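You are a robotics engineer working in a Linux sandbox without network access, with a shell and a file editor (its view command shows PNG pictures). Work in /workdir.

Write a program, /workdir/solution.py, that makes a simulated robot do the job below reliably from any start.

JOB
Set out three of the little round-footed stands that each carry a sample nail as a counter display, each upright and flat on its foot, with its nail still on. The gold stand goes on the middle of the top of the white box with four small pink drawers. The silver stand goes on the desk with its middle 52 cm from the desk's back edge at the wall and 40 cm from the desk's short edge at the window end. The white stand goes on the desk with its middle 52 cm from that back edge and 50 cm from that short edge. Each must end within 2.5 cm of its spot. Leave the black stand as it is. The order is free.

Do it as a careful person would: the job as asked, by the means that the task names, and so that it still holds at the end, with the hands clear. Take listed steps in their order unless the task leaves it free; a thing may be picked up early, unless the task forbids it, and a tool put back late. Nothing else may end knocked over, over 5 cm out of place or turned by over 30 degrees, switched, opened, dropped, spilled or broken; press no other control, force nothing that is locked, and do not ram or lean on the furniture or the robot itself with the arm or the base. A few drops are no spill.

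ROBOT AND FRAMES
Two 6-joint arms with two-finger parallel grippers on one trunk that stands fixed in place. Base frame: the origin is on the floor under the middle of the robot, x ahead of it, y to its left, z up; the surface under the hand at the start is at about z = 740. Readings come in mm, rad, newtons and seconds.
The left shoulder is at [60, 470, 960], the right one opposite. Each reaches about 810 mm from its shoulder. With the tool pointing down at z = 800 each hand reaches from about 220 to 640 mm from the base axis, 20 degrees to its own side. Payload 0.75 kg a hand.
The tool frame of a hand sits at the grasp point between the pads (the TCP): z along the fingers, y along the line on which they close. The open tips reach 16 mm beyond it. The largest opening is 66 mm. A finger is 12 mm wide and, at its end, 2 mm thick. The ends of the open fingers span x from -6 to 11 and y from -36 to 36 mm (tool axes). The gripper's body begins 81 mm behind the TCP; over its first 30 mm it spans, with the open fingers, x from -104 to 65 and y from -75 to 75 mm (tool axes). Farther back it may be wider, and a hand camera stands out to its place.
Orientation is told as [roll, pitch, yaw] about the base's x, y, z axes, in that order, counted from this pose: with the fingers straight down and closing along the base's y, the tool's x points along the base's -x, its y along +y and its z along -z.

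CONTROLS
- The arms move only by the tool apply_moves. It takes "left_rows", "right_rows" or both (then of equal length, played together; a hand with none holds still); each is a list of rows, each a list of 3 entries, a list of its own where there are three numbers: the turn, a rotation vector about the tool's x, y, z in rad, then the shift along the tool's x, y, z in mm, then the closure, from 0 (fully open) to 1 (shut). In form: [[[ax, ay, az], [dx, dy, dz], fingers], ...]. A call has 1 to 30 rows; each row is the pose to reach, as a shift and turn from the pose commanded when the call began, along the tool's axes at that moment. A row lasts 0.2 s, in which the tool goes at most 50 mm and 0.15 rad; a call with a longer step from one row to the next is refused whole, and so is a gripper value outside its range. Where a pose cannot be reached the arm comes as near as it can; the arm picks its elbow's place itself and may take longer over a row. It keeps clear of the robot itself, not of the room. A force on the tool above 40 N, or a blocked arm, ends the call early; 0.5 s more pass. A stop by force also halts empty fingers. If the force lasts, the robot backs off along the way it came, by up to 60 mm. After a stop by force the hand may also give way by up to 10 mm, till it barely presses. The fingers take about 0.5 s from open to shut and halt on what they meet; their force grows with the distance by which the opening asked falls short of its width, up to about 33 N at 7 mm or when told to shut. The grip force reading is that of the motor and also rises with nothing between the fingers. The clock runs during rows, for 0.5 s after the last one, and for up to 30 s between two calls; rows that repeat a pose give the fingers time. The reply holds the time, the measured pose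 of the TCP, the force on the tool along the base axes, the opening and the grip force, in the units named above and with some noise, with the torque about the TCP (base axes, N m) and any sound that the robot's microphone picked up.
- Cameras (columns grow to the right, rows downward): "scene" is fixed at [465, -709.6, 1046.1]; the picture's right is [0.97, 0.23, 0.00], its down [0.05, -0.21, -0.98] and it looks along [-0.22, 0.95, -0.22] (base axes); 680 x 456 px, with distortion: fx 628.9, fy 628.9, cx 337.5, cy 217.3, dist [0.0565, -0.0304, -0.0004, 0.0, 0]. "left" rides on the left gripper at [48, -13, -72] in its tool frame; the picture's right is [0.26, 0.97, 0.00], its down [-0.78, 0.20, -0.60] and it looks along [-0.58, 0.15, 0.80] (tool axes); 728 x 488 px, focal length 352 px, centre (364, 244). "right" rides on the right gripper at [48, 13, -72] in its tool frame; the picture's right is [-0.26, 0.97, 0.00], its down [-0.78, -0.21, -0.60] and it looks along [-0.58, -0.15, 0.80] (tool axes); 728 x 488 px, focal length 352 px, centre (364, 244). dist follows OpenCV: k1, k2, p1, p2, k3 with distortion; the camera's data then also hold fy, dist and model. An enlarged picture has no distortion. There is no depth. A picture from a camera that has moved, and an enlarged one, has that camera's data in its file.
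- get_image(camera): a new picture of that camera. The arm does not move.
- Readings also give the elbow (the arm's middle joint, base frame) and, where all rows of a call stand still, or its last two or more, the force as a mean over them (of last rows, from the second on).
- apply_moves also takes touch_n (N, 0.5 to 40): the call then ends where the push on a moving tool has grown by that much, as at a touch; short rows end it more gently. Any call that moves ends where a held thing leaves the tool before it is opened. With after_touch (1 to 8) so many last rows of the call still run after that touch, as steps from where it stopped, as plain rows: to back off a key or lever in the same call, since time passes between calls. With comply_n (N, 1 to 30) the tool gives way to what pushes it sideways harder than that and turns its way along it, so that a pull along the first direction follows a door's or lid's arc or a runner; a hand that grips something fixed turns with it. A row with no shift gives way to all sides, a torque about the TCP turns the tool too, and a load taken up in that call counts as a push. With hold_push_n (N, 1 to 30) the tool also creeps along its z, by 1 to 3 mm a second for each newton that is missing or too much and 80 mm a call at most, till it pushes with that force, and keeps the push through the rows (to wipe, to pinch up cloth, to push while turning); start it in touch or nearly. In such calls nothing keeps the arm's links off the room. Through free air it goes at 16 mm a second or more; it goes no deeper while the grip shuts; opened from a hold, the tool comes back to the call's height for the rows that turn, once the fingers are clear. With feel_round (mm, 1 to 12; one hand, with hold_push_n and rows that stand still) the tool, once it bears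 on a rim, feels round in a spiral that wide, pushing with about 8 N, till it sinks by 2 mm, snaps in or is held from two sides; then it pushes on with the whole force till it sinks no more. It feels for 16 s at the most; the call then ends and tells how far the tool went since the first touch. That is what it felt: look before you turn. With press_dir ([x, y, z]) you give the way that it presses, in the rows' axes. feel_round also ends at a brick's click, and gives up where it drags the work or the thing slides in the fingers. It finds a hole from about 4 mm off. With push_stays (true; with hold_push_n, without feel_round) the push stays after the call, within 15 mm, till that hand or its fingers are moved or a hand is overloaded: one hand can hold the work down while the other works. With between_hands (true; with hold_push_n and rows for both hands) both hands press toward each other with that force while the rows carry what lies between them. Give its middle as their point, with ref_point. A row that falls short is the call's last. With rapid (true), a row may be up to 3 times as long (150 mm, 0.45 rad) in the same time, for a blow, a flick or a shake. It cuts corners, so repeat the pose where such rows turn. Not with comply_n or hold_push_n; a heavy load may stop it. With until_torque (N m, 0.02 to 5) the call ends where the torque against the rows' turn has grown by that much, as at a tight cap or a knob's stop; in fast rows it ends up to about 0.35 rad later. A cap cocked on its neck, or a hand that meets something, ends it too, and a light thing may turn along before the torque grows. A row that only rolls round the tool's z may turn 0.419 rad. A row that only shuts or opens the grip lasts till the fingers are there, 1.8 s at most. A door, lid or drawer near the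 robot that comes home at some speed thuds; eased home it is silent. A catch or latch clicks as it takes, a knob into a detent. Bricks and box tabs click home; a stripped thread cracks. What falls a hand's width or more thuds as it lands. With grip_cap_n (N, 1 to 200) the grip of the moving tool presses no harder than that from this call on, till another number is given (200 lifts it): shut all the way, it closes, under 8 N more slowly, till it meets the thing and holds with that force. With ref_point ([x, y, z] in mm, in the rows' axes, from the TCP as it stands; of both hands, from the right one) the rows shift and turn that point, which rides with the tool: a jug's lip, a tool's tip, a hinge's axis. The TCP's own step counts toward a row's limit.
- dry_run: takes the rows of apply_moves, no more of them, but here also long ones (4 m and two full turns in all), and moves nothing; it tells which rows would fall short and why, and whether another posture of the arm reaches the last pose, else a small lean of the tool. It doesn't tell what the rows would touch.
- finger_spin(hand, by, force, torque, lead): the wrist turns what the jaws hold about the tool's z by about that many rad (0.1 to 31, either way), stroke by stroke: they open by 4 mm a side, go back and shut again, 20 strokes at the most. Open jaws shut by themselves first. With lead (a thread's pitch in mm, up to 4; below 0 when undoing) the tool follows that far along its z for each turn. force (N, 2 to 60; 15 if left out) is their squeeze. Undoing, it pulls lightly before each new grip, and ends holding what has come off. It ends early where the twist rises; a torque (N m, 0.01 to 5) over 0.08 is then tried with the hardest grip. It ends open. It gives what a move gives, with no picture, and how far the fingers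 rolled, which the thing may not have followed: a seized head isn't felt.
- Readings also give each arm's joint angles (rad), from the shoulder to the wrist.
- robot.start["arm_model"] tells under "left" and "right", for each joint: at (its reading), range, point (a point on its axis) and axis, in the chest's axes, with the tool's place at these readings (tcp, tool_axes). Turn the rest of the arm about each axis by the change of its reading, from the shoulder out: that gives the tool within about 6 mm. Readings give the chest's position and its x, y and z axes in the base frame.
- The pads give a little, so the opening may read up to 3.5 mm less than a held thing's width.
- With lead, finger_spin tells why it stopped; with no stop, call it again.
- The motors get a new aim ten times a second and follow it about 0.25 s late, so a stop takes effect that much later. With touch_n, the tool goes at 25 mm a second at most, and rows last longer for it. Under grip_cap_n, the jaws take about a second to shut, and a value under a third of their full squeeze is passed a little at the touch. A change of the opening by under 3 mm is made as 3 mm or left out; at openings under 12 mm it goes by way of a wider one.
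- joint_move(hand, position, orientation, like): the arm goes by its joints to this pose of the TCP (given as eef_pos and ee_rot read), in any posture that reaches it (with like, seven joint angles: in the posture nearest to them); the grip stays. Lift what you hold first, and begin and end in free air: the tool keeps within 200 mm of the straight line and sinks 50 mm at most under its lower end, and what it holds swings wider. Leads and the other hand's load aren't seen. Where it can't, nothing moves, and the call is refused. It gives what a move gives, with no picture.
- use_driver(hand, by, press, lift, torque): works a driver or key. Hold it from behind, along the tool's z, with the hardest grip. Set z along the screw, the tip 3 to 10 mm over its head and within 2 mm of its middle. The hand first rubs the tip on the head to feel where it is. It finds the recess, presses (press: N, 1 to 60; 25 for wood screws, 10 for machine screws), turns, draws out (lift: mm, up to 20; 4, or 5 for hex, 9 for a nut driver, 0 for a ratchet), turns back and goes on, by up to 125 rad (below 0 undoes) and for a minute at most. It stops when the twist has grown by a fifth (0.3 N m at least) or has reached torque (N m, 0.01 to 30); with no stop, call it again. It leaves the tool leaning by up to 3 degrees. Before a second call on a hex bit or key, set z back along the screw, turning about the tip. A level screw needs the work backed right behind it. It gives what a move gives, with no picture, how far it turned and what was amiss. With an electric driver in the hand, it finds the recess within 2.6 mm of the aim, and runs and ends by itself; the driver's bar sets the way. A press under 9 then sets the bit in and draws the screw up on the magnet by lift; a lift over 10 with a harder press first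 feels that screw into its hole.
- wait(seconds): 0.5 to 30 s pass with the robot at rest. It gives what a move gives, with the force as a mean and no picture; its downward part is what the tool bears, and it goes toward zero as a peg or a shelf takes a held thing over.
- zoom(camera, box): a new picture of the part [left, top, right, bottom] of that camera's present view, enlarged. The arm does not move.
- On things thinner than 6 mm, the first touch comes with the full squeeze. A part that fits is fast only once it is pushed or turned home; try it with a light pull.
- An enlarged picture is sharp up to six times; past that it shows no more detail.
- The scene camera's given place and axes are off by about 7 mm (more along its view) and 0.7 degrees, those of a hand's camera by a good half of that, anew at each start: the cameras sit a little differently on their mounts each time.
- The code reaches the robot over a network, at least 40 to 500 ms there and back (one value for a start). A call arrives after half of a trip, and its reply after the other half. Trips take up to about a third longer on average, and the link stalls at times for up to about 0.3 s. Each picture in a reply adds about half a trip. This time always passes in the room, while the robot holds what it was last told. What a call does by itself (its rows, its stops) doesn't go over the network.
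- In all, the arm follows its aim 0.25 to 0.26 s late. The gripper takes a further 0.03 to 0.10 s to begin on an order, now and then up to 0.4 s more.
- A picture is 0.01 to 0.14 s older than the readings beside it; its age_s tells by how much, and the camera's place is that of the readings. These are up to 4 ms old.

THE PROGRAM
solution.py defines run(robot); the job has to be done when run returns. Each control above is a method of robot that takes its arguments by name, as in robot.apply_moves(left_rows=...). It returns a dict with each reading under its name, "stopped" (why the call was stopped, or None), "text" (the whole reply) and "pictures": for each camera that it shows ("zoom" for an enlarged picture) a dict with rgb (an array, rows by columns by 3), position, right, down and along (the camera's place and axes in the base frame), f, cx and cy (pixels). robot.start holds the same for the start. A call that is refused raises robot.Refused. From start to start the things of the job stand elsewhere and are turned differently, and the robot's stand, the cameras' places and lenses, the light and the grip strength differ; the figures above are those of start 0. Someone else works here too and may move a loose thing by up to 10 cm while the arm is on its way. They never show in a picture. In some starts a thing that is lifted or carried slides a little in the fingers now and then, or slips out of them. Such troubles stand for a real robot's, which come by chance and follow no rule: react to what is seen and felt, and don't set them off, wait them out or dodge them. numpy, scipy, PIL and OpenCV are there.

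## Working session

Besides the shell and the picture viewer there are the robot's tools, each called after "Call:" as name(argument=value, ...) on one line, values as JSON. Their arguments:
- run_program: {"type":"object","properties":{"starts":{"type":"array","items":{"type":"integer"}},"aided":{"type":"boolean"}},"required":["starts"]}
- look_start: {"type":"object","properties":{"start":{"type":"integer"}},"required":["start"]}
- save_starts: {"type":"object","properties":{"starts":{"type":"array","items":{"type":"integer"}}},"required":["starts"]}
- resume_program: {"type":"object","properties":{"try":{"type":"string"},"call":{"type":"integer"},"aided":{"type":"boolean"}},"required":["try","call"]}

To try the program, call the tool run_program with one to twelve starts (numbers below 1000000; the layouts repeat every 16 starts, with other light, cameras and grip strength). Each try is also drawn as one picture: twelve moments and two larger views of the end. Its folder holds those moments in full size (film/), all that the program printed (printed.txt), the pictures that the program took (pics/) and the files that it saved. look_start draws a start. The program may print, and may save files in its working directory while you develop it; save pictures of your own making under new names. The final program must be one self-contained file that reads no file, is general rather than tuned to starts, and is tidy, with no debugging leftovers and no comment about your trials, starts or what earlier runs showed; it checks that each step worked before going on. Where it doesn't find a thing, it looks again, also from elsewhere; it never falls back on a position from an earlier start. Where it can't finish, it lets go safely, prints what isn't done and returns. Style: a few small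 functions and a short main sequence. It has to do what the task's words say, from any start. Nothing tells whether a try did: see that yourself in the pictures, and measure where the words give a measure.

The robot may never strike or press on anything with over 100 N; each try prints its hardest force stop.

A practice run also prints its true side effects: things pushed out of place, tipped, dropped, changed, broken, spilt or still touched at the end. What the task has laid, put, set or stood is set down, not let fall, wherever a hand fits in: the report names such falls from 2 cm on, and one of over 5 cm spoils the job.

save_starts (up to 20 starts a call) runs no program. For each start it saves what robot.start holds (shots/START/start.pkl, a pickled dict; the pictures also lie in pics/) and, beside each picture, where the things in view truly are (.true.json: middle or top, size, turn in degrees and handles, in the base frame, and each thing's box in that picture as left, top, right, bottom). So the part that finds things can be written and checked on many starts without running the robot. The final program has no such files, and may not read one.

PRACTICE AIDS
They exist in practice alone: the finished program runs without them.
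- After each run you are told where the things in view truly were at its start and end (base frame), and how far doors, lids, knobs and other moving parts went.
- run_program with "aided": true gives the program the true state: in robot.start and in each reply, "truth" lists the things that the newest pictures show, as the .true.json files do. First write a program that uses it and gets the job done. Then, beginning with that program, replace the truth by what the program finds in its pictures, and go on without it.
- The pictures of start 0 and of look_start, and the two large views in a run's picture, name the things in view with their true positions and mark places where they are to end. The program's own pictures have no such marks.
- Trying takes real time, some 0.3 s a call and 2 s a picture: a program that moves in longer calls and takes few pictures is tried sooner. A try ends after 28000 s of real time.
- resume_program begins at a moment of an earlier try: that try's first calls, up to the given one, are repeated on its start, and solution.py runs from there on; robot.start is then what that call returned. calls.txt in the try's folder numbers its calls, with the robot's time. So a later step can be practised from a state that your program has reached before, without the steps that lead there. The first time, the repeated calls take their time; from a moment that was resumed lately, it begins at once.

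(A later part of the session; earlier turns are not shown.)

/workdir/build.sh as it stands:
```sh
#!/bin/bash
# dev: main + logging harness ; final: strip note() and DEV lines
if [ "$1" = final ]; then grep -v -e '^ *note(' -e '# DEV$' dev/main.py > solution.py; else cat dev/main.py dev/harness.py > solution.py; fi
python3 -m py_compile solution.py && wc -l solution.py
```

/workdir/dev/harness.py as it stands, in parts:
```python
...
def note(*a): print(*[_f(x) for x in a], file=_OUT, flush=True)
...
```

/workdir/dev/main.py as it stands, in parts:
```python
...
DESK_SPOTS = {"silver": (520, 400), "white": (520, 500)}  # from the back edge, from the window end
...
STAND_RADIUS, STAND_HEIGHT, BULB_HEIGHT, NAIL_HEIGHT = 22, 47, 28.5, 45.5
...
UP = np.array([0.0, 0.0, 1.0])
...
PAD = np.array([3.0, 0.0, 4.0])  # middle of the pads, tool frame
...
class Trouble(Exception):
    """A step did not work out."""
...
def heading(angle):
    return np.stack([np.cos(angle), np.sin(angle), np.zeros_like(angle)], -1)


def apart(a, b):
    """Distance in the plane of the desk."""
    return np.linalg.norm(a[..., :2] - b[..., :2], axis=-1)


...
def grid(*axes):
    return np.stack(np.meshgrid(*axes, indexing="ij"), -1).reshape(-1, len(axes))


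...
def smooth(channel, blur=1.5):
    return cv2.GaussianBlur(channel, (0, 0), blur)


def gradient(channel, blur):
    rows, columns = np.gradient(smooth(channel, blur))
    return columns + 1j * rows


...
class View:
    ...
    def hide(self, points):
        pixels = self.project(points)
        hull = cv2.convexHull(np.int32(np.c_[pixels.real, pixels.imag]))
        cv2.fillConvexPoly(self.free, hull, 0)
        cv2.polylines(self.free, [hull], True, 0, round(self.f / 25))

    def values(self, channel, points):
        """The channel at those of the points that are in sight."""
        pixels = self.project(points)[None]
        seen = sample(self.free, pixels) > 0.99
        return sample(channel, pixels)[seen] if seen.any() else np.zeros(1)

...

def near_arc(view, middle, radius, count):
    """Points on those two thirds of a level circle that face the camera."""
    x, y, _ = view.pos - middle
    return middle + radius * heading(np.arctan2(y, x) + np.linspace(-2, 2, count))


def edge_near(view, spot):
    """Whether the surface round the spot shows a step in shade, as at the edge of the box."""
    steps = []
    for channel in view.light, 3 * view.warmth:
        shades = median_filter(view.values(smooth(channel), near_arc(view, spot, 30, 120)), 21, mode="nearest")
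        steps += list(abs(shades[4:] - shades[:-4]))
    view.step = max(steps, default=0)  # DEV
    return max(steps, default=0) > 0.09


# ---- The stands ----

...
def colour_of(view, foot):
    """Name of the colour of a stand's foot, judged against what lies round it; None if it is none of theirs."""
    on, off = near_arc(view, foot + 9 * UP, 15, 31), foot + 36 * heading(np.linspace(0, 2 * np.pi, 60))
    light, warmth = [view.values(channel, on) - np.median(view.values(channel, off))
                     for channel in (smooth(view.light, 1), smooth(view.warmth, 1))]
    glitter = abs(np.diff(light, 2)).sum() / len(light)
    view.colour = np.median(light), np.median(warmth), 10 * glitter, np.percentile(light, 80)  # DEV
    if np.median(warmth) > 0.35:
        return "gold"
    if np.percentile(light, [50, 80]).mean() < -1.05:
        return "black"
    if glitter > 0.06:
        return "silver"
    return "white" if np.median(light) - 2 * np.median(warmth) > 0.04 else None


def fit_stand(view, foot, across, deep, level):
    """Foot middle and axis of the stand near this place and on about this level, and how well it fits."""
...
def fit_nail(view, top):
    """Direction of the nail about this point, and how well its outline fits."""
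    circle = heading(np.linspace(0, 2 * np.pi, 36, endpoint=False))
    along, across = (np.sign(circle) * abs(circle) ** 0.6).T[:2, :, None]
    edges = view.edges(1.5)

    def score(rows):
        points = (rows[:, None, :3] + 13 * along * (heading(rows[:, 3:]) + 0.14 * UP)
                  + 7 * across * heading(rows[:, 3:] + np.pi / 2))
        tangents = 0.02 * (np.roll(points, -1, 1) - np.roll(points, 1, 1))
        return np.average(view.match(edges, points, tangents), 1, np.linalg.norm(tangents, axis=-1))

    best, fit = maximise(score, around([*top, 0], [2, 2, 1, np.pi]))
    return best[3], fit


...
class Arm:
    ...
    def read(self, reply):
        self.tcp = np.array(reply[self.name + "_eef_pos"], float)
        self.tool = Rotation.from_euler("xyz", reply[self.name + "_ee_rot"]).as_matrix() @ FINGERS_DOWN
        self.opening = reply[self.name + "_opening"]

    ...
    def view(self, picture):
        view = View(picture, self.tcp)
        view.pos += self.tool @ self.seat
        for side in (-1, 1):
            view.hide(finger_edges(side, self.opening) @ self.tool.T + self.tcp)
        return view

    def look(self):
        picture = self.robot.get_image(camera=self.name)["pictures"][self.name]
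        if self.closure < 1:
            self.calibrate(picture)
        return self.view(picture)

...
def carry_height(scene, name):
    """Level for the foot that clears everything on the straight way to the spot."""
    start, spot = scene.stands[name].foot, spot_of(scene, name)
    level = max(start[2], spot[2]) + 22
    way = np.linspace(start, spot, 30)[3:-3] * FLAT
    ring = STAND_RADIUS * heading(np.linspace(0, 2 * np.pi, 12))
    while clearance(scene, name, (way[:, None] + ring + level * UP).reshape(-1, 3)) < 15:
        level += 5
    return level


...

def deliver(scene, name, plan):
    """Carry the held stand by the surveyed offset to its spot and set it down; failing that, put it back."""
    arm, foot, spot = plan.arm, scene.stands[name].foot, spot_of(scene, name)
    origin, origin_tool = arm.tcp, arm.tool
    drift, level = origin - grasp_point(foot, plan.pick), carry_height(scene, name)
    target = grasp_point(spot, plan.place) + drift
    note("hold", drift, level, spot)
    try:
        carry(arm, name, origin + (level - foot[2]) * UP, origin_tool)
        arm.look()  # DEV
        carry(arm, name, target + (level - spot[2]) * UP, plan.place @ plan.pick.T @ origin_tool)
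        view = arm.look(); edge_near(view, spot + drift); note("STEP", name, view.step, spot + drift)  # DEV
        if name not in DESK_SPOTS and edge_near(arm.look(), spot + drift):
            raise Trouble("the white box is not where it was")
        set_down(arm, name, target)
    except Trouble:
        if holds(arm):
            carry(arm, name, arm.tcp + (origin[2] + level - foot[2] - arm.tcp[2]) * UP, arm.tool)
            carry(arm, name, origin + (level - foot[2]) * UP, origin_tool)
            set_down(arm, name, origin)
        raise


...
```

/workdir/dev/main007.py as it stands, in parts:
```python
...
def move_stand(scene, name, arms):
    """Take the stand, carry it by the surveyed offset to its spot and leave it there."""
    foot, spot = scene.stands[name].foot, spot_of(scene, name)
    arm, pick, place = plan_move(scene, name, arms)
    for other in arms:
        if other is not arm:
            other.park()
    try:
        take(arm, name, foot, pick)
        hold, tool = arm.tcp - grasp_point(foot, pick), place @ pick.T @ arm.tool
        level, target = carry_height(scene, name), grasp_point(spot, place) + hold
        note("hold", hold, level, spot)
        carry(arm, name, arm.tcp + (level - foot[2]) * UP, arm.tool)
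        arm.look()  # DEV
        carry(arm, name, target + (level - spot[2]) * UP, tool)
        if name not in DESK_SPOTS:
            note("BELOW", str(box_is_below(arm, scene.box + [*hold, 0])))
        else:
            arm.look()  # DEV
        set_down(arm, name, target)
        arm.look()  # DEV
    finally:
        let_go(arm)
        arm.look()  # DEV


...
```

View /tmp/a.png

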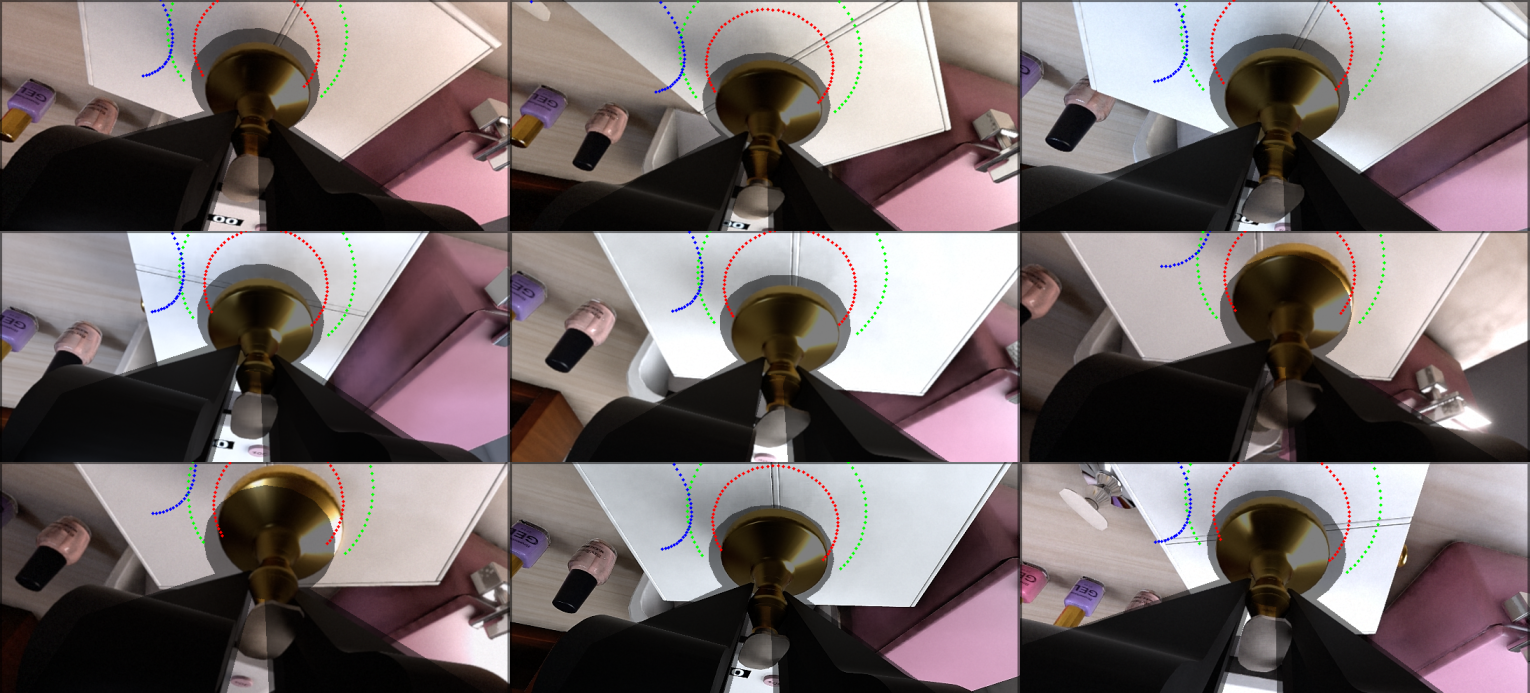

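```bash
cd /workdir && python3 - <<'E'
s=open('dev/main.py').read()
i=s.index('def near_arc('); j=s.index('# ---- The stands')
s=s[:i]+'''def edge_near(view, spot):
    """Whether the surface round the spot shows a step in shade, as at the edge of the box; seams do not count."""
    shade = cv2.morphologyEx(smooth(view.light, 1), cv2.MORPH_CLOSE, np.ones((15, 15)))
    patch = grid(np.arange(-40, 41), np.arange(-40, 41), [0])
    steps = view.values(abs(gradient(shade, 2)), spot + patch[np.linalg.norm(patch, axis=1) < 38])
    view.step = 10 * np.percentile(steps, 98)  # DEV
    return np.percentile(steps, 98) > 0.02


'''+s[j:]
s=s.replace('''    on, off = near_arc(view, foot + 9 * UP, 15, 31), foot + 36 * heading(np.linspace(0, 2 * np.pi, 60))
''','''    x, y, _ = view.pos - foot
    on, off = foot + 9 * UP + 15 * heading(np.arctan2(y, x) + np.linspace(-2, 2, 31)), foot + circle(36)
''')
s=s.replace('''def apart(a, b):''','''def circle(radius):
    return radius * heading(np.linspace(0, 2 * np.pi, 36, endpoint=False))


def apart(a, b):''')
s=s.replace('''    circle = heading(np.linspace(0, 2 * np.pi, 36, endpoint=False))
    along, across = (np.sign(circle) * abs(circle) ** 0.6)''','''    along, across = (np.sign(circle(1)) * abs(circle(1)) ** 0.6)''')
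s=s.replace('''    ring = STAND_RADIUS * heading(np.linspace(0, 2 * np.pi, 12))
''','').replace('way[:, None] + ring + level','way[:, None] + circle(STAND_RADIUS) + level')
open('dev/main.py','w').write(s)
E
cat > dev/t13.py <<'E'
from replay import *
from main import UP,PAD,circle
for d,v,tcp,tool,spot in pickle.load(open('/tmp/held.pkl','rb')):
    v.hide(tcp+tool@PAD-26*UP+circle(27)); o=[]
    for off in [0,0,0],[0,-15,0],[0,15,0],[0,-50,0],[0,-70,0],[0,-90,0],[0,50,0],[0,70,0]: M.edge_near(v,spot+off); o.append(v.step)
    print(d,np.array(o))
E
python3 dev/t13.py
```

```text
runs/007_start100 [0.1  0.1  0.09 0.15 0.32 0.4  0.04 1.31]
runs/007_start101 [0.11 0.14 0.08 0.48 0.4  0.36 0.27 1.77]
runs/007_start102 [0.1  0.1  0.1  0.08 0.28 0.51 0.08 1.19]
runs/007_start104 [0.07 0.07 0.07 0.55 0.53 0.49 1.43 1.3 ]
runs/007_start105 [0.09 0.08 0.08 0.54 0.63 0.62 0.02 1.07]
runs/007_start108 [0.78 0.68 0.62 0.16 0.06 0.56 1.1  1.61]
runs/007_start108 [1.24 1.21 0.99 0.11 0.81 0.88 1.68 1.78]
runs/007_start109 [0.12 0.11 0.09 0.51 0.63 0.62 0.22 2.5 ]
runs/007_start99 [0.1  0.11 0.09 0.52 0.52 0.55 1.29 1.27]
```

```bash
cd /workdir && python3 - <<'E'
s=open('dev/main.py').read()
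def rep(a,b):
    global s
    assert s.count(a)==1,(s.count(a),a); s=s.replace(a,b)
rep('''        view = arm.look(); edge_near(view, spot + drift); note("STEP", name, view.step, spot + drift)  # DEV
        if name not in DESK_SPOTS and edge_near(arm.look(), spot + drift):
            raise Trouble("the white box is not where it was")
''','''        if name not in DESK_SPOTS:
            check_box_below(arm, spot + drift)
''')
rep('def deliver(','''def check_box_below(arm, spot):
    view, guess = arm.look(), arm.tcp + arm.tool @ PAD - BULB_HEIGHT * UP
    foot, _, _ = fit_stand(view, guess, 12, 10, guess[2])
    view.hide(foot + 3 * UP + circle(STAND_RADIUS + 4))
    note("STEP", str(edge_near(view, spot)), view.step, foot - guess)
    if edge_near(view, spot):
        raise Trouble("the white box is not where it was")


def deliver(''')
open('dev/main.py','w').write(s)
E
./build.sh; cat > dev/res.py <<'E'
"""summary of aided runs"""
import sys,glob,re,numpy as np
def nums(s): return np.array([float(x) for x in re.findall(r'-?\d+\.?\d*',s)])
for d in sum([sorted(glob.glob('runs/'+p)) for p in sys.argv[1:]],[]):
    L=open(d+'/log.txt').read().split('\n'); A={};B={}
    for l in L:
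        for n,c,t in re.findall(r'(gold|silver|white|black|nail a)[ p]* \[(.*?)\] t(\d+)',l) if l.startswith('    pic') else []: A.setdefault(n,nums(c)); B[n]=np.r_[nums(c),int(t)]
    o=''
    if A:
        G=A['gold'][:2]; goal=dict(silver=G+[140,10],white=G+[140,-90],gold=B['nail a'][:2])
        o=' '.join('%s %s%s'%(n[0],(B[n][:2]-g).astype(int),' TILT%d'%B[n][3] if B[n][3] else '') for n,g in goal.items())+' boxmoved %d'%np.linalg.norm(A['nail a']-B['nail a'][:3])
    print(d[5:],o,'moves',sum(l.startswith('plan') for l in L),'pics',sum(l.startswith('    pic') for l in L),[l[5:] for l in L if l.startswith('STEP')],[l[8:] for l in L if l.startswith('TROUBLE')])
E
```

```text
843 solution.py
```

Call:
run_program(starts=[97,103,106,107,108,110,111,112,114,130,131,133], aided=true)

```text
start 97: the program ran to its end; ended at 204 s after 172 calls; force stops 0; side effects: none; picture: runs/008_start97/film.png
truly, at the start (base frame, mm): gold practice stand middle [340.0, 40.0, 761.0], turned -90.0 degrees; nail art organiser middle [460.0, 185.0, 785.0], turned 93.0 degrees; silver practice stand middle [340.0, -60.0, 761.0], turned -90.0 degrees; white practice stand middle [360.0, -170.0, 761.0], turned -90.0 degrees; rough-edged practice nail middle [360.0, -170.0, 782.0], turned -90.0 degrees; natural practice nail middle [340.0, -60.0, 782.0], turned -90.0 degrees; used practice nail middle [360.0, -280.0, 782.0], turned -90.0 degrees; tips drawer middle [465.0, 144.0, 800.0], slid to 0.0 (shut 0.0, open 75.0); natural practice nail middle [340.0, 40.0, 782.0], turned -90.0 degrees; case catch middle [449.0, 333.0, 842.0], turned to 0.0 degrees (shut 0.0, open 90.0); black practice stand middle [360.0, -280.0, 761.0], turned -90.0 degrees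; tools drawer middle [465.0, 144.0, 757.0], slid to 0.0 (shut 0.0, open 75.0); pad dish middle [502.0, -200.0, 748.0], turned -90.0 degrees; cotton pad middle [502.0, -200.0, 745.0], its own corners [[468.0, -181.0, 745.0], [477.0, -230.0, 745.0], [536.0, -219.0, 745.0], [527.0, -170.0, 745.0]], 100% lying open; dispenser lid middle [614.0, -170.0, 838.0], turned to 0.0 degrees (shut 0.0, open 125.0); dispenser pump head middle [615.0, -170.0, 786.0], turned -90.0 degrees
truly, at the end (base frame, mm): gold practice stand middle [457.0, 184.0, 852.0], turned -94.0 degrees; nail art organiser middle [460.0, 185.0, 785.0], turned 93.0 degrees; silver practice stand middle [476.0, 52.0, 761.0], turned -51.0 degrees; manicure desk top [605.0, -500.0, 740.0], turned -90.0 degrees; white practice stand middle [475.0, -46.0, 761.0], turned -89.0 degrees; case catch middle [449.0, 333.0, 842.0], turned to 0.0 degrees (shut 0.0, open 90.0); used practice nail middle [360.0, -280.0, 782.0], turned -90.0 degrees; natural practice nail middle [457.0, 184.0, 873.0], turned -94.0 degrees; black practice stand middle [360.0, -280.0, 761.0], turned -90.0 degrees; case lid middle [538.0, 375.0, 832.0], turned to -0.0 degrees (shut 0.0, open 100.0); travel case middle [533.0, 375.0, 788.0], turned -90.0 degrees; cotton pad middle [500.0, -320.0, 741.0], its own corners [[463.0, -307.0, 741.0], [480.0, -354.0, 741.0], [537.0, -333.0, 741.0], [520.0, -286.0, 741.0]], 100% lying open; tips drawer middle [465.0, 144.0, 800.0], slid to 0.0 (shut 0.0, open 75.0); tools drawer middle [465.0, 144.0, 757.0], slid to 0.0 (shut 0.0, open 75.0); pad dish middle [502.0, -200.0, 748.0], turned -90.0 degrees; thirty second key middle [620.0, 243.0, 848.0], slid to -0.0 (shut 0.0, open 2.0)
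truly, parts that move: tips drawer slides from 0 (shut) to 75 (open) mm: 0 at the start, 0 to 0 on the way, 0 at the end; case catch turns from 0 (shut) to 90 (open) degrees: 0 at the start, 0 to 0 on the way, 0 at the end; tools drawer slides from 0 (shut) to 75 (open) mm: 0 at the start, 0 to 0 on the way, 0 at the end; dispenser lid turns from 0 (shut) to 125 (open) degrees: 0 at the start, 0 to 0 on the way, 0 at the end; sixty second key slides from 0 (shut) to 2 (open) mm: -0 at the start, -0 to -0 on the way, -0 at the end; thirty second key slides from 0 (shut) to 2 (open) mm: -0 at the start, -0 to -0 on the way, -0 at the end; case lid turns from 0 (shut) to 100 (open) degrees: -0 at the start, -0 to -0 on the way, -0 at the end

start 103: the program ran to its end; ended at 318 s after 221 calls; force stops 0; side effects: none; picture: runs/008_start103/film.png
truly, at the start (base frame, mm): gold practice stand middle [390.0, 40.0, 761.0], turned -90.0 degrees; nail art organiser middle [479.0, 198.0, 785.0], turned -129.0 degrees; silver practice stand middle [390.0, -60.0, 761.0], turned -90.0 degrees; manicure desk top [655.0, -500.0, 740.0], turned -90.0 degrees; white practice stand middle [410.0, -170.0, 761.0], turned -90.0 degrees; tape drawer middle [451.0, 168.0, 800.0], slid to 0.0 (shut 0.0, open 75.0); natural practice nail middle [390.0, 40.0, 782.0], turned -90.0 degrees; tips drawer middle [502.0, 232.0, 800.0], slid to 0.0 (shut 0.0, open 75.0); spare drawer middle [451.0, 168.0, 757.0], slid to 0.0 (shut 0.0, open 75.0); rough-edged practice nail middle [410.0, -170.0, 782.0], turned -90.0 degrees; used practice nail middle [410.0, -280.0, 782.0], turned -90.0 degrees; case catch middle [499.0, 333.0, 842.0], turned to 0.0 degrees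 (shut 0.0, open 90.0); tools drawer middle [502.0, 232.0, 757.0], slid to 0.0 (shut 0.0, open 75.0); natural practice nail middle [390.0, -60.0, 782.0], turned -90.0 degrees; black practice stand middle [410.0, -280.0, 761.0], turned -90.0 degrees; sixty second key middle [670.0, 157.0, 848.0], slid to -0.0 (shut 0.0, open 2.0)
truly, at the end (base frame, mm): gold practice stand middle [480.0, 196.0, 852.0], turned -92.0 degrees; nail art organiser middle [479.0, 198.0, 785.0], turned -129.0 degrees; silver practice stand middle [526.0, 49.0, 761.0], turned -43.0 degrees; manicure desk top [655.0, -500.0, 740.0], turned -90.0 degrees; white practice stand middle [532.0, -48.0, 761.0], turned -86.0 degrees; case catch middle [499.0, 333.0, 842.0], turned to 0.0 degrees (shut 0.0, open 90.0); used practice nail middle [410.0, -280.0, 782.0], turned -90.0 degrees; natural practice nail middle [480.0, 196.0, 873.0], turned -92.0 degrees; black practice stand middle [410.0, -280.0, 761.0], turned -90.0 degrees; tips drawer middle [502.0, 232.0, 800.0], slid to 0.0 (shut 0.0, open 75.0); tape drawer middle [451.0, 168.0, 800.0], slid to 0.0 (shut 0.0, open 75.0); case lid middle [588.0, 375.0, 832.0], turned to -0.0 degrees (shut 0.0, open 100.0); tools drawer middle [502.0, 232.0, 757.0], slid to 0.0 (shut 0.0, open 75.0); spare drawer middle [451.0, 168.0, 757.0], slid to 0.0 (shut 0.0, open 75.0); travel case middle [584.0, 375.0, 788.0], turned -90.0 degrees; cotton pad middle [550.0, -320.0, 741.0], its own corners [[513.0, -307.0, 741.0], [530.0, -354.0, 741.0], [587.0, -333.0, 741.0], [570.0, -286.0, 741.0]], 100% lying open
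truly, parts that move: tape drawer slides from 0 (shut) to 75 (open) mm: 0 at the start, 0 to 0 on the way, 0 at the end; tips drawer slides from 0 (shut) to 75 (open) mm: 0 at the start, 0 to 0 on the way, 0 at the end; spare drawer slides from 0 (shut) to 75 (open) mm: 0 at the start, 0 to 0 on the way, 0 at the end; case catch turns from 0 (shut) to 90 (open) degrees: 0 at the start, 0 to 0 on the way, 0 at the end; tools drawer slides from 0 (shut) to 75 (open) mm: 0 at the start, 0 to 0 on the way, 0 at the end; sixty second key slides from 0 (shut) to 2 (open) mm: -0 at the start, -0 to -0 on the way, -0 at the end; thirty second key slides from 0 (shut) to 2 (open) mm: -0 at the start, -0 to -0 on the way, -0 at the end; case lid turns from 0 (shut) to 100 (open) degrees: -0 at the start, -0 to -0 on the way, -0 at the end

start 106: the program ran to its end; ended at 341 s after 246 calls; force stops 0; side effects: stand was dropped, not set down; silver practice stand was let fall 15 cm into its place; picture: runs/008_start106/film.png
truly, at the start (base frame, mm): gold practice stand middle [390.0, 40.0, 761.0], turned -90.0 degrees; nail art organiser middle [502.0, 181.0, 785.0], turned -86.0 degrees; silver practice stand middle [390.0, -60.0, 761.0], turned -90.0 degrees; manicure desk top [655.0, -500.0, 740.0], turned -90.0 degrees; white practice stand middle [410.0, -170.0, 761.0], turned -90.0 degrees; natural practice nail middle [390.0, -60.0, 782.0], turned -90.0 degrees; rough-edged practice nail middle [410.0, -170.0, 782.0], turned -90.0 degrees; natural practice nail middle [390.0, 40.0, 782.0], turned -90.0 degrees; used practice nail middle [410.0, -280.0, 782.0], turned -90.0 degrees; black practice stand middle [410.0, -280.0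, 761.0], turned -90.0 degrees; pad dish middle [552.0, -200.0, 748.0], turned -90.0 degrees; cotton pad middle [552.0, -200.0, 745.0], its own corners [[518.0, -181.0, 745.0], [527.0, -230.0, 745.0], [586.0, -219.0, 745.0], [577.0, -170.0, 745.0]], 100% lying open; tape drawer middle [502.0, 140.0, 800.0], slid to 0.0 (shut 0.0, open 75.0); dispenser lid middle [664.0, -170.0, 838.0], turned to 0.0 degrees (shut 0.0, open 125.0); tips drawer middle [496.0, 222.0, 800.0], slid to 0.0 (shut 0.0, open 75.0); dispenser pump head middle [665.0, -170.0, 786.0], turned -90.0 degrees
truly, at the end (base frame, mm): gold practice stand middle [500.0, 182.0, 852.0], turned -92.0 degrees; nail art organiser middle [502.0, 181.0, 785.0], turned -86.0 degrees; silver practice stand middle [518.0, 46.0, 761.0], turned -42.0 degrees; manicure desk top [655.0, -500.0, 740.0], turned -90.0 degrees; white practice stand middle [518.0, -50.0, 761.0], turned -85.0 degrees; case catch middle [499.0, 333.0, 842.0], turned to 0.0 degrees (shut 0.0, open 90.0); used practice nail middle [410.0, -280.0, 782.0], turned -90.0 degrees; black practice stand middle [410.0, -280.0, 761.0], turned -90.0 degrees; natural practice nail middle [500.0, 182.0, 873.0], turned -92.0 degrees; tips drawer middle [496.0, 222.0, 800.0], slid to 0.0 (shut 0.0, open 75.0); case lid middle [588.0, 375.0, 832.0], turned to -0.0 degrees (shut 0.0, open 100.0); tools drawer middle [496.0, 222.0, 757.0], slid to 0.0 (shut 0.0, open 75.0); tape drawer middle [502.0, 140.0, 800.0], slid to 0.0 (shut 0.0, open 75.0); travel case middle [583.0, 375.0, 788.0], turned -90.0 degrees; cotton pad middle [550.0, -320.0, 741.0], its own corners [[513.0, -307.0, 741.0], [530.0, -354.0, 741.0], [587.0, -333.0, 741.0], [570.0, -286.0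, 741.0]], 100% lying open
truly, parts that move: tape drawer slides from 0 (shut) to 75 (open) mm: 0 at the start, 0 to 0 on the way, 0 at the end; dispenser lid turns from 0 (shut) to 125 (open) degrees: 0 at the start, 0 to 0 on the way, 0 at the end; tips drawer slides from 0 (shut) to 75 (open) mm: 0 at the start, 0 to 0 on the way, 0 at the end; spare drawer slides from 0 (shut) to 75 (open) mm: 0 at the start, 0 to 0 on the way, 0 at the end; tools drawer slides from 0 (shut) to 75 (open) mm: 0 at the start, 0 to 0 on the way, 0 at the end; case catch turns from 0 (shut) to 90 (open) degrees: 0 at the start, 0 to 0 on the way, 0 at the end; case lid turns from 0 (shut) to 100 (open) degrees: -0 at the start, -0 to -0 on the way, -0 at the end; sixty second key slides from 0 (shut) to 2 (open) mm: -0 at the start, -0 to -0 on the way, -0 at the end
Trouble: the silver stand is not where it was.

start 107: the program ran to its end; ended at 228 s after 190 calls; force stops 0; side effects: none; picture: runs/008_start107/film.png
truly, at the start (base frame, mm): gold practice stand middle [290.0, 40.0, 761.0], turned -90.0 degrees; nail art organiser middle [428.0, 167.0, 785.0], turned -174.0 degrees; silver practice stand middle [290.0, -60.0, 761.0], turned -90.0 degrees; white practice stand middle [310.0, -170.0, 761.0], turned -90.0 degrees; rough-edged practice nail middle [310.0, -170.0, 782.0], turned -90.0 degrees; dispenser lid middle [564.0, -170.0, 838.0], turned to 0.0 degrees (shut 0.0, open 125.0); used practice nail middle [310.0, -280.0, 782.0], turned -90.0 degrees; natural practice nail middle [290.0, -60.0, 782.0], turned -90.0 degrees; dispenser pump head middle [565.0, -170.0, 786.0], turned -90.0 degrees; pad dish middle [452.0, -200.0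, 748.0], turned -90.0 degrees; cotton pad middle [452.0, -200.0, 745.0], its own corners [[418.0, -181.0, 745.0], [427.0, -230.0, 745.0], [486.0, -220.0, 745.0], [477.0, -170.0, 745.0]], 100% lying open; black practice stand middle [310.0, -280.0, 761.0], turned -90.0 degrees; pink gel polish brush cap middle [560.0, -80.0, 778.0], turned -107.0 degrees; remover dispenser middle [565.0, -170.0, 782.0], turned -90.0 degrees; cotton pad middle [450.0, -320.0, 741.0], its own corners [[413.0, -307.0, 741.0], [430.0, -354.0, 741.0], [487.0, -333.0, 741.0], [470.0, -286.0, 741.0]], 100% lying open; natural practice nail middle [290.0, 40.0, 782.0], turned -90.0 degrees
truly, at the end (base frame, mm): gold practice stand middle [424.0, 164.0, 852.0], turned -93.0 degrees; nail art organiser middle [428.0, 167.0, 785.0], turned -174.0 degrees; silver practice stand middle [429.0, 49.0, 761.0], turned -49.0 degrees; manicure desk top [555.0, -500.0, 740.0], turned -90.0 degrees; white practice stand middle [428.0, -44.0, 761.0], turned -93.0 degrees; case catch middle [399.0, 333.0, 842.0], turned to 0.0 degrees (shut 0.0, open 90.0); used practice nail middle [310.0, -280.0, 782.0], turned -90.0 degrees; case lid middle [488.0, 375.0, 832.0], turned to -0.0 degrees (shut 0.0, open 100.0); black practice stand middle [310.0, -280.0, 761.0], turned -90.0 degrees; natural practice nail middle [424.0, 164.0, 873.0], turned -93.0 degrees; travel case middle [484.0, 375.0, 788.0], turned -90.0 degrees; tape drawer middle [387.0, 166.0, 800.0], slid to 0.0 (shut 0.0, open 75.0); cotton pad middle [450.0, -320.0, 741.0], its own corners [[413.0, -307.0, 741.0], [430.0, -354.0, 741.0], [487.0, -333.0, 741.0], [470.0, -286.0, 741.0]], 100% lying open; tips drawer middle [469.0, 174.0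, 800.0], slid to 0.0 (shut 0.0, open 75.0); thirty second key middle [570.0, 243.0, 848.0], slid to -0.0 (shut 0.0, open 2.0); pad dish middle [452.0, -200.0, 748.0], turned -90.0 degrees
truly, parts that move: dispenser lid turns from 0 (shut) to 125 (open) degrees: 0 at the start, 0 to 0 on the way, 0 at the end; tape drawer slides from 0 (shut) to 75 (open) mm: 0 at the start, 0 to 0 on the way, 0 at the end; case catch turns from 0 (shut) to 90 (open) degrees: 0 at the start, 0 to 0 on the way, 0 at the end; sixty second key slides from 0 (shut) to 2 (open) mm: -0 at the start, -0 to -0 on the way, -0 at the end; thirty second key slides from 0 (shut) to 2 (open) mm: -0 at the start, -0 to -0 on the way, -0 at the end; tips drawer slides from 0 (shut) to 75 (open) mm: 0 at the start, 0 to 0 on the way, 0 at the end; spare drawer slides from 0 (shut) to 75 (open) mm: 0 at the start, 0 to 0 on the way, 0 at the end; case lid turns from 0 (shut) to 100 (open) degrees: -0 at the start, -0 to -0 on the way, -0 at the end

start 108: the program ran to its end; ended at 269 s after 207 calls; force stops 0; side effects: none; picture: runs/008_start108/film.png
truly, at the start (base frame, mm): gold practice stand middle [340.0, -10.0, 761.0], turned -90.0 degrees; nail art organiser middle [451.0, 145.0, 785.0], turned -59.0 degrees; silver practice stand middle [340.0, -110.0, 761.0], turned -90.0 degrees; white practice stand middle [360.0, -220.0, 761.0], turned -90.0 degrees; rough-edged practice nail middle [360.0, -220.0, 782.0], turned -90.0 degrees; used practice nail middle [360.0, -330.0, 782.0], turned -90.0 degrees; natural practice nail middle [340.0, -110.0, 782.0], turned -90.0 degrees; tips drawer middle [427.0, 178.0, 800.0], slid to 0.0 (shut 0.0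, open 75.0); tape drawer middle [470.0, 108.0, 800.0], slid to 0.0 (shut 0.0, open 75.0); case catch middle [449.0, 283.0, 842.0], turned to 0.0 degrees (shut 0.0, open 90.0); black practice stand middle [360.0, -330.0, 761.0], turned -90.0 degrees; natural practice nail middle [340.0, -10.0, 782.0], turned -90.0 degrees; tools drawer middle [427.0, 178.0, 757.0], slid to 0.0 (shut 0.0, open 75.0); pad dish middle [502.0, -250.0, 748.0], turned -90.0 degrees; cotton pad middle [502.0, -250.0, 745.0], its own corners [[468.0, -231.0, 745.0], [477.0, -280.0, 745.0], [536.0, -270.0, 745.0], [527.0, -220.0, 745.0]], 100% lying open; dispenser lid middle [614.0, -220.0, 838.0], turned to 0.0 degrees (shut 0.0, open 125.0)
truly, at the end (base frame, mm): gold practice stand middle [449.0, 150.0, 852.0], turned -91.0 degrees; nail art organiser middle [451.0, 145.0, 785.0], turned -59.0 degrees; silver practice stand middle [470.0, -7.0, 761.0], turned -44.0 degrees; manicure desk top [605.0, -550.0, 740.0], turned -90.0 degrees; white practice stand middle [472.0, -107.0, 761.0], turned -87.0 degrees; used practice nail middle [360.0, -330.0, 782.0], turned -90.0 degrees; case catch middle [449.0, 283.0, 842.0], turned to 0.0 degrees (shut 0.0, open 90.0); black practice stand middle [360.0, -330.0, 761.0], turned -90.0 degrees; natural practice nail middle [449.0, 150.0, 873.0], turned -91.0 degrees; case lid middle [538.0, 325.0, 832.0], turned to -0.0 degrees (shut 0.0, open 100.0); tips drawer middle [427.0, 178.0, 800.0], slid to 0.0 (shut 0.0, open 75.0); cotton pad middle [500.0, -370.0, 741.0], its own corners [[463.0, -357.0, 741.0], [480.0, -404.0, 741.0], [537.0, -383.0, 741.0], [520.0, -336.0, 741.0]], 100% lying open; travel case middle [534.0, 325.0, 788.0],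 turned -90.0 degrees; tools drawer middle [427.0, 178.0, 757.0], slid to 0.0 (shut 0.0, open 75.0); pad dish middle [502.0, -250.0, 748.0], turned -90.0 degrees; cotton pad middle [502.0, -250.0, 745.0], its own corners [[468.0, -231.0, 745.0], [477.0, -280.0, 745.0], [536.0, -270.0, 745.0], [527.0, -220.0, 745.0]], 100% lying open
truly, parts that move: tips drawer slides from 0 (shut) to 75 (open) mm: 0 at the start, 0 to 0 on the way, 0 at the end; tape drawer slides from 0 (shut) to 75 (open) mm: 0 at the start, 0 to 0 on the way, 0 at the end; case catch turns from 0 (shut) to 90 (open) degrees: 0 at the start, 0 to 0 on the way, 0 at the end; tools drawer slides from 0 (shut) to 75 (open) mm: 0 at the start, 0 to 0 on the way, 0 at the end; dispenser lid turns from 0 (shut) to 125 (open) degrees: 0 at the start, 0 to 0 on the way, 0 at the end; spare drawer slides from 0 (shut) to 75 (open) mm: 0 at the start, 0 to 0 on the way, 0 at the end; sixty second key slides from 0 (shut) to 2 (open) mm: -0 at the start, -0 to -0 on the way, -0 at the end; thirty second key slides from 0 (shut) to 2 (open) mm: -0 at the start, -0 to -0 on the way, -0 at the end

start 110: the program ran to its end; ended at 269 s after 235 calls; force stops 0; side effects: none; picture: runs/008_start110/film.png
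truly, at the start (base frame, mm): gold practice stand middle [390.0, -10.0, 761.0], turned -90.0 degrees; nail art organiser middle [496.0, 151.0, 785.0], turned 105.0 degrees; silver practice stand middle [390.0, -110.0, 761.0], turned -90.0 degrees; white practice stand middle [410.0, -220.0, 761.0], turned -90.0 degrees; rough-edged practice nail middle [410.0, -220.0, 782.0], turned -90.0 degrees; used practice nail middle [410.0, -330.0, 782.0], turned -90.0 degrees; natural practice nail middle [390.0, -10.0, 782.0], turned -90.0 degrees; natural practice nail middle [390.0, -110.0, 782.0], turned -90.0 degrees; black practice stand middle [410.0, -330.0, 761.0], turned -90.0 degrees; pad dish middle [552.0, -250.0, 748.0], turned -90.0 degrees; cotton pad middle [552.0, -250.0, 745.0], its own corners [[518.0, -231.0, 745.0], [527.0, -280.0, 745.0], [586.0, -270.0, 745.0], [577.0, -220.0, 745.0]], 100% lying open; case catch middle [499.0, 283.0, 842.0], turned to 0.0 degrees (shut 0.0, open 90.0); dispenser lid middle [664.0, -220.0, 838.0], turned to 0.0 degrees (shut 0.0, open 125.0); dispenser pump head middle [665.0, -220.0, 786.0], turned -90.0 degrees; cotton pad middle [550.0, -370.0, 741.0], its own corners [[513.0, -357.0, 741.0], [530.0, -404.0, 741.0], [587.0, -383.0, 741.0], [570.0, -336.0, 741.0]], 100% lying open; remover dispenser middle [665.0, -220.0, 782.0], turned -90.0 degrees
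truly, at the end (base frame, mm): gold practice stand middle [495.0, 150.0, 852.0], turned -92.0 degrees; nail art organiser middle [496.0, 151.0, 785.0], turned 105.0 degrees; silver practice stand middle [517.0, -3.0, 761.0], turned -61.0 degrees; manicure desk top [655.0, -550.0, 740.0], turned -90.0 degrees; white practice stand middle [524.0, -99.0, 761.0], turned -85.0 degrees; used practice nail middle [410.0, -330.0, 782.0], turned -90.0 degrees; case catch middle [499.0, 283.0, 842.0], turned to 0.0 degrees (shut 0.0, open 90.0); black practice stand middle [410.0, -330.0, 761.0], turned -90.0 degrees; natural practice nail middle [495.0, 150.0, 873.0], turned -92.0 degrees; case lid middle [588.0, 325.0, 832.0], turned to -0.0 degrees (shut 0.0, open 100.0); cotton pad middle [550.0, -370.0, 741.0], its own corners [[513.0, -357.0, 741.0], [530.0, -404.0, 741.0], [587.0, -383.0, 741.0], [570.0, -336.0, 741.0]], 100% lying open; travel case middle [584.0, 325.0, 788.0], turned -90.0 degrees
truly, parts that move: case catch turns from 0 (shut) to 90 (open) degrees: 0 at the start, 0 to 0 on the way, 0 at the end; dispenser lid turns from 0 (shut) to 125 (open) degrees: 0 at the start, 0 to 0 on the way, 0 at the end; sixty second key slides from 0 (shut) to 2 (open) mm: -0 at the start, -0 to -0 on the way, -0 at the end; thirty second key slides from 0 (shut) to 2 (open) mm: -0 at the start, -0 to -0 on the way, -0 at the end; case lid turns from 0 (shut) to 100 (open) degrees: -0 at the start, -0 to -0 on the way, -0 at the end
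Trouble: the silver stand is not where it was.
Trouble: the silver stand is not where it was.

start 111: the program ran to its end; ended at 232 s after 174 calls; force stops 0; side effects: none; picture: runs/008_start111/film.png
truly, at the start (base frame, mm): gold practice stand middle [390.0, -10.0, 761.0], turned -90.0 degrees; nail art organiser middle [517.0, 141.0, 785.0], turned -19.0 degrees; silver practice stand middle [390.0, -110.0, 761.0], turned -90.0 degrees; white practice stand middle [410.0, -220.0, 761.0], turned -90.0 degrees; tips drawer middle [477.0, 151.0, 800.0], slid to 0.0 (shut 0.0, open 75.0); natural practice nail middle [390.0, -10.0, 782.0], turned -90.0 degrees; rough-edged practice nail middle [410.0, -220.0, 782.0], turned -90.0 degrees; natural practice nail middle [390.0, -110.0, 782.0], turned -90.0 degrees; tools drawer middle [477.0, 151.0, 757.0], slid to 0.0 (shut 0.0, open 75.0); case catch middle [499.0, 283.0, 842.0], turned to 0.0 degrees (shut 0.0, open 90.0); used practice nail middle [410.0, -330.0, 782.0], turned -90.0 degrees; tape drawer middle [555.0, 125.0, 800.0], slid to 0.0 (shut 0.0, open 75.0); black practice stand middle [410.0, -330.0, 761.0], turned -90.0 degrees; spare drawer middle [555.0, 125.0, 757.0], slid to 0.0 (shut 0.0, open 75.0); pad dish middle [552.0, -250.0, 748.0], turned -90.0 degrees; cotton pad middle [552.0, -250.0, 745.0], its own corners [[518.0, -231.0, 745.0], [527.0, -280.0, 745.0], [586.0, -269.0, 745.0], [577.0, -220.0, 745.0]], 100% lying open
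truly, at the end (base frame, mm): gold practice stand middle [514.0, 138.0, 852.0], turned -92.0 degrees; nail art organiser middle [517.0, 141.0, 785.0], turned -19.0 degrees; silver practice stand middle [526.0, -9.0, 761.0], turned -80.0 degrees; manicure desk top [655.0, -550.0, 740.0], turned -90.0 degrees; white practice stand middle [530.0, -100.0, 761.0], turned -87.0 degrees; used practice nail middle [410.0, -330.0, 782.0], turned -90.0 degrees; case catch middle [499.0, 283.0, 842.0], turned to 0.0 degrees (shut 0.0, open 90.0); black practice stand middle [410.0, -330.0, 761.0], turned -90.0 degrees; case lid middle [588.0, 325.0, 832.0], turned to -0.0 degrees (shut 0.0, open 100.0); natural practice nail middle [514.0, 138.0, 873.0], turned -92.0 degrees; tips drawer middle [477.0, 151.0, 800.0], slid to 0.0 (shut 0.0, open 75.0); cotton pad middle [550.0, -370.0, 741.0], its own corners [[513.0, -357.0, 741.0], [530.0, -404.0, 741.0], [587.0, -383.0, 741.0], [570.0, -336.0, 741.0]], 100% lying open; travel case middle [583.0, 325.0, 788.0], turned -90.0 degrees; tools drawer middle [477.0, 151.0, 757.0], slid to 0.0 (shut 0.0, open 75.0)
truly, parts that move: tips drawer slides from 0 (shut) to 75 (open) mm: 0 at the start, 0 to 0 on the way, 0 at the end; tools drawer slides from 0 (shut) to 75 (open) mm: 0 at the start, 0 to 0 on the way, 0 at the end; case catch turns from 0 (shut) to 90 (open) degrees: 0 at the start, 0 to 0 on the way, 0 at the end; tape drawer slides from 0 (shut) to 75 (open) mm: 0 at the start, 0 to 0 on the way, 0 at the end; spare drawer slides from 0 (shut) to 75 (open) mm: 0 at the start, 0 to 0 on the way, 0 at the end; sixty second key slides from 0 (shut) to 2 (open) mm: -0 at the start, -0 to -0 on the way, -0 at the end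; case lid turns from 0 (shut) to 100 (open) degrees: -0 at the start, -0 to -0 on the way, -0 at the end; dispenser lid turns from 0 (shut) to 125 (open) degrees: 0 at the start, 0 to 0 on the way, 0 at the end

start 112: the program ran to its end; ended at 274 s after 187 calls; force stops 0; side effects: none; picture: runs/008_start112/film.png
truly, at the start (base frame, mm): gold practice stand middle [340.0, -10.0, 761.0], turned -90.0 degrees; nail art organiser middle [443.0, 143.0, 785.0], turned 118.0 degrees; silver practice stand middle [340.0, -110.0, 761.0], turned -90.0 degrees; white practice stand middle [360.0, -220.0, 761.0], turned -90.0 degrees; natural practice nail middle [340.0, -10.0, 782.0], turned -90.0 degrees; rough-edged practice nail middle [360.0, -220.0, 782.0], turned -90.0 degrees; used practice nail middle [360.0, -330.0, 782.0], turned -90.0 degrees; natural practice nail middle [340.0, -110.0, 782.0], turned -90.0 degrees; case catch middle [449.0, 283.0, 842.0], turned to 0.0 degrees (shut 0.0, open 90.0); black practice stand middle [360.0, -330.0, 761.0], turned -90.0 degrees; sixty second key middle [620.0, 107.0, 848.0], slid to -0.0 (shut 0.0, open 2.0); dispenser lid middle [614.0, -220.0, 838.0], turned to 0.0 degrees (shut 0.0, open 125.0); pad dish middle [502.0, -250.0, 748.0], turned -90.0 degrees; cotton pad middle [502.0, -250.0, 745.0], its own corners [[468.0, -231.0, 745.0], [477.0, -280.0, 745.0], [536.0, -270.0, 745.0], [527.0, -220.0, 745.0]], 100% lying open; thirty second key middle [620.0, 193.0, 848.0], slid to -0.0 (shut 0.0, open 2.0); dispenser pump head middle [615.0, -220.0, 786.0], turned -90.0 degrees
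truly, at the end (base frame, mm): gold practice stand middle [442.0, 142.0, 852.0], turned -93.0 degrees; nail art organiser middle [443.0, 143.0, 785.0], turned 118.0 degrees; silver practice stand middle [468.0, -4.0, 761.0], turned -46.0 degrees; manicure desk top [605.0, -550.0, 740.0], turned -90.0 degrees; white practice stand middle [478.0, -105.0, 761.0], turned -87.0 degrees; used practice nail middle [360.0, -330.0, 782.0], turned -90.0 degrees; case catch middle [449.0, 283.0, 842.0], turned to 0.0 degrees (shut 0.0, open 90.0); black practice stand middle [360.0, -330.0, 761.0], turned -90.0 degrees; natural practice nail middle [442.0, 142.0, 873.0], turned -93.0 degrees; case lid middle [538.0, 325.0, 832.0], turned to -0.0 degrees (shut 0.0, open 100.0); cotton pad middle [500.0, -370.0, 741.0], its own corners [[463.0, -357.0, 741.0], [480.0, -404.0, 741.0], [537.0, -383.0, 741.0], [520.0, -336.0, 741.0]], 100% lying open; travel case middle [534.0, 325.0, 788.0], turned -90.0 degrees; pad dish middle [502.0, -250.0, 748.0], turned -90.0 degrees; cotton pad middle [502.0, -250.0, 745.0], its own corners [[468.0, -231.0, 745.0], [477.0, -280.0, 745.0], [536.0, -270.0, 745.0], [527.0, -220.0, 745.0]], 100% lying open
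truly, parts that move: case catch turns from 0 (shut) to 90 (open) degrees: 0 at the start, 0 to 0 on the way, 0 at the end; sixty second key slides from 0 (shut) to 2 (open) mm: -0 at the start, -0 to -0 on the way, -0 at the end; dispenser lid turns from 0 (shut) to 125 (open) degrees: 0 at the start, 0 to 0 on the way, 0 at the end; thirty second key slides from 0 (shut) to 2 (open) mm: -0 at the start, -0 to -0 on the way, -0 at the end; case lid turns from 0 (shut) to 100 (open) degrees: -0 at the start, -0 to -0 on the way, -0 at the end

start 114: the program ran to its end; ended at 221 s after 188 calls; force stops 0; side effects: none; picture: runs/008_start114/film.png
truly, at the start (base frame, mm): gold practice stand middle [290.0, 90.0, 761.0], turned -90.0 degrees; nail art organiser middle [398.0, 283.0, 785.0], turned 0.0 degrees; silver practice stand middle [290.0, -10.0, 761.0], turned -90.0 degrees; white practice stand middle [310.0, -120.0, 761.0], turned -90.0 degrees; case catch middle [399.0, 383.0, 842.0], turned to 0.0 degrees (shut 0.0, open 90.0); rough-edged practice nail middle [310.0, -120.0, 782.0], turned -90.0 degrees; tips drawer middle [357.0, 280.0, 800.0], slid to 0.0 (shut 0.0, open 75.0); natural practice nail middle [290.0, -10.0, 782.0], turned -90.0 degrees; tape drawer middle [439.0, 280.0, 800.0], slid to 0.0 (shut 0.0, open 75.0); used practice nail middle [310.0, -230.0, 782.0], turned -90.0 degrees; case lid middle [488.0, 425.0, 832.0], turned to -0.0 degrees (shut 0.0, open 100.0); thirty second key middle [570.0, 293.0, 848.0], slid to -0.0 (shut 0.0, open 2.0); tools drawer middle [357.0, 280.0, 757.0], slid to 0.0 (shut 0.0, open 75.0); dispenser lid middle [564.0, -120.0, 838.0], turned to 0.0 degrees (shut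 0.0, open 125.0); natural practice nail middle [290.0, 90.0, 782.0], turned -90.0 degrees; sixty second key middle [570.0, 207.0, 848.0], slid to -0.0 (shut 0.0, open 2.0)
truly, at the end (base frame, mm): gold practice stand middle [395.0, 282.0, 852.0], turned -89.0 degrees; nail art organiser middle [398.0, 283.0, 785.0], turned 0.0 degrees; silver practice stand middle [427.0, 102.0, 761.0], turned -95.0 degrees; manicure desk top [555.0, -450.0, 740.0], turned -90.0 degrees; white practice stand middle [434.0, 1.0, 761.0], turned -86.0 degrees; natural practice nail middle [395.0, 282.0, 873.0], turned -89.0 degrees; case catch middle [399.0, 383.0, 842.0], turned to 0.0 degrees (shut 0.0, open 90.0); tips drawer middle [357.0, 280.0, 800.0], slid to 0.0 (shut 0.0, open 75.0); case lid middle [488.0, 425.0, 832.0], turned to -0.0 degrees (shut 0.0, open 100.0); used practice nail middle [310.0, -230.0, 782.0], turned -90.0 degrees; tools drawer middle [357.0, 280.0, 757.0], slid to 0.0 (shut 0.0, open 75.0); tape drawer middle [439.0, 280.0, 800.0], slid to 0.0 (shut 0.0, open 75.0); black practice stand middle [310.0, -230.0, 761.0], turned -90.0 degrees; travel case middle [484.0, 425.0, 788.0], turned -90.0 degrees; spare drawer middle [439.0, 280.0, 757.0], slid to 0.0 (shut 0.0, open 75.0); cotton pad middle [450.0, -270.0, 741.0], its own corners [[413.0, -257.0, 741.0], [430.0, -304.0, 741.0], [487.0, -283.0, 741.0], [470.0, -236.0, 741.0]], 100% lying open
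truly, parts that move: case catch turns from 0 (shut) to 90 (open) degrees: 0 at the start, 0 to 0 on the way, 0 at the end; tips drawer slides from 0 (shut) to 75 (open) mm: 0 at the start, 0 to 0 on the way, 0 at the end; tape drawer slides from 0 (shut) to 75 (open) mm: 0 at the start, 0 to 0 on the way, 0 at the end; case lid turns from 0 (shut) to 100 (open) degrees: -0 at the start, -0 to -0 on the way, -0 at the end; thirty second key slides from 0 (shut) to 2 (open) mm: -0 at the start, -0 to -0 on the way, -0 at the end; tools drawer slides from 0 (shut) to 75 (open) mm: 0 at the start, 0 to 0 on the way, 0 at the end; dispenser lid turns from 0 (shut) to 125 (open) degrees: 0 at the start, 0 to 0 on the way, 0 at the end; sixty second key slides from 0 (shut) to 2 (open) mm: -0 at the start, -0 to -0 on the way, -0 at the end

start 130: the program ran to its end; ended at 224 s after 170 calls; force stops 0; side effects: none; picture: runs/008_start130/film.png
truly, at the start (base frame, mm): gold practice stand middle [290.0, 90.0, 761.0], turned -90.0 degrees; nail art organiser middle [398.0, 283.0, 785.0], turned 0.0 degrees; silver practice stand middle [290.0, -10.0, 761.0], turned -90.0 degrees; manicure desk top [555.0, -450.0, 740.0], turned -90.0 degrees; white practice stand middle [310.0, -120.0, 761.0], turned -90.0 degrees; tips drawer middle [357.0, 280.0, 800.0], slid to 0.0 (shut 0.0, open 75.0); tape drawer middle [439.0, 280.0, 800.0], slid to 0.0 (shut 0.0, open 75.0); case catch middle [399.0, 383.0, 842.0], turned to 0.0 degrees (shut 0.0, open 90.0); sixty second key middle [570.0, 207.0, 848.0], slid to -0.0 (shut 0.0, open 2.0); tools drawer middle [357.0, 280.0, 757.0], slid to 0.0 (shut 0.0, open 75.0); natural practice nail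 middle [290.0, 90.0, 782.0], turned -90.0 degrees; thirty second key middle [570.0, 293.0, 848.0], slid to -0.0 (shut 0.0, open 2.0); spare drawer middle [439.0, 280.0, 757.0], slid to 0.0 (shut 0.0, open 75.0); rough-edged practice nail middle [310.0, -120.0, 782.0], turned -90.0 degrees; natural practice nail middle [290.0, -10.0, 782.0], turned -90.0 degrees; case lid middle [488.0, 425.0, 832.0], turned to -0.0 degrees (shut 0.0, open 100.0)
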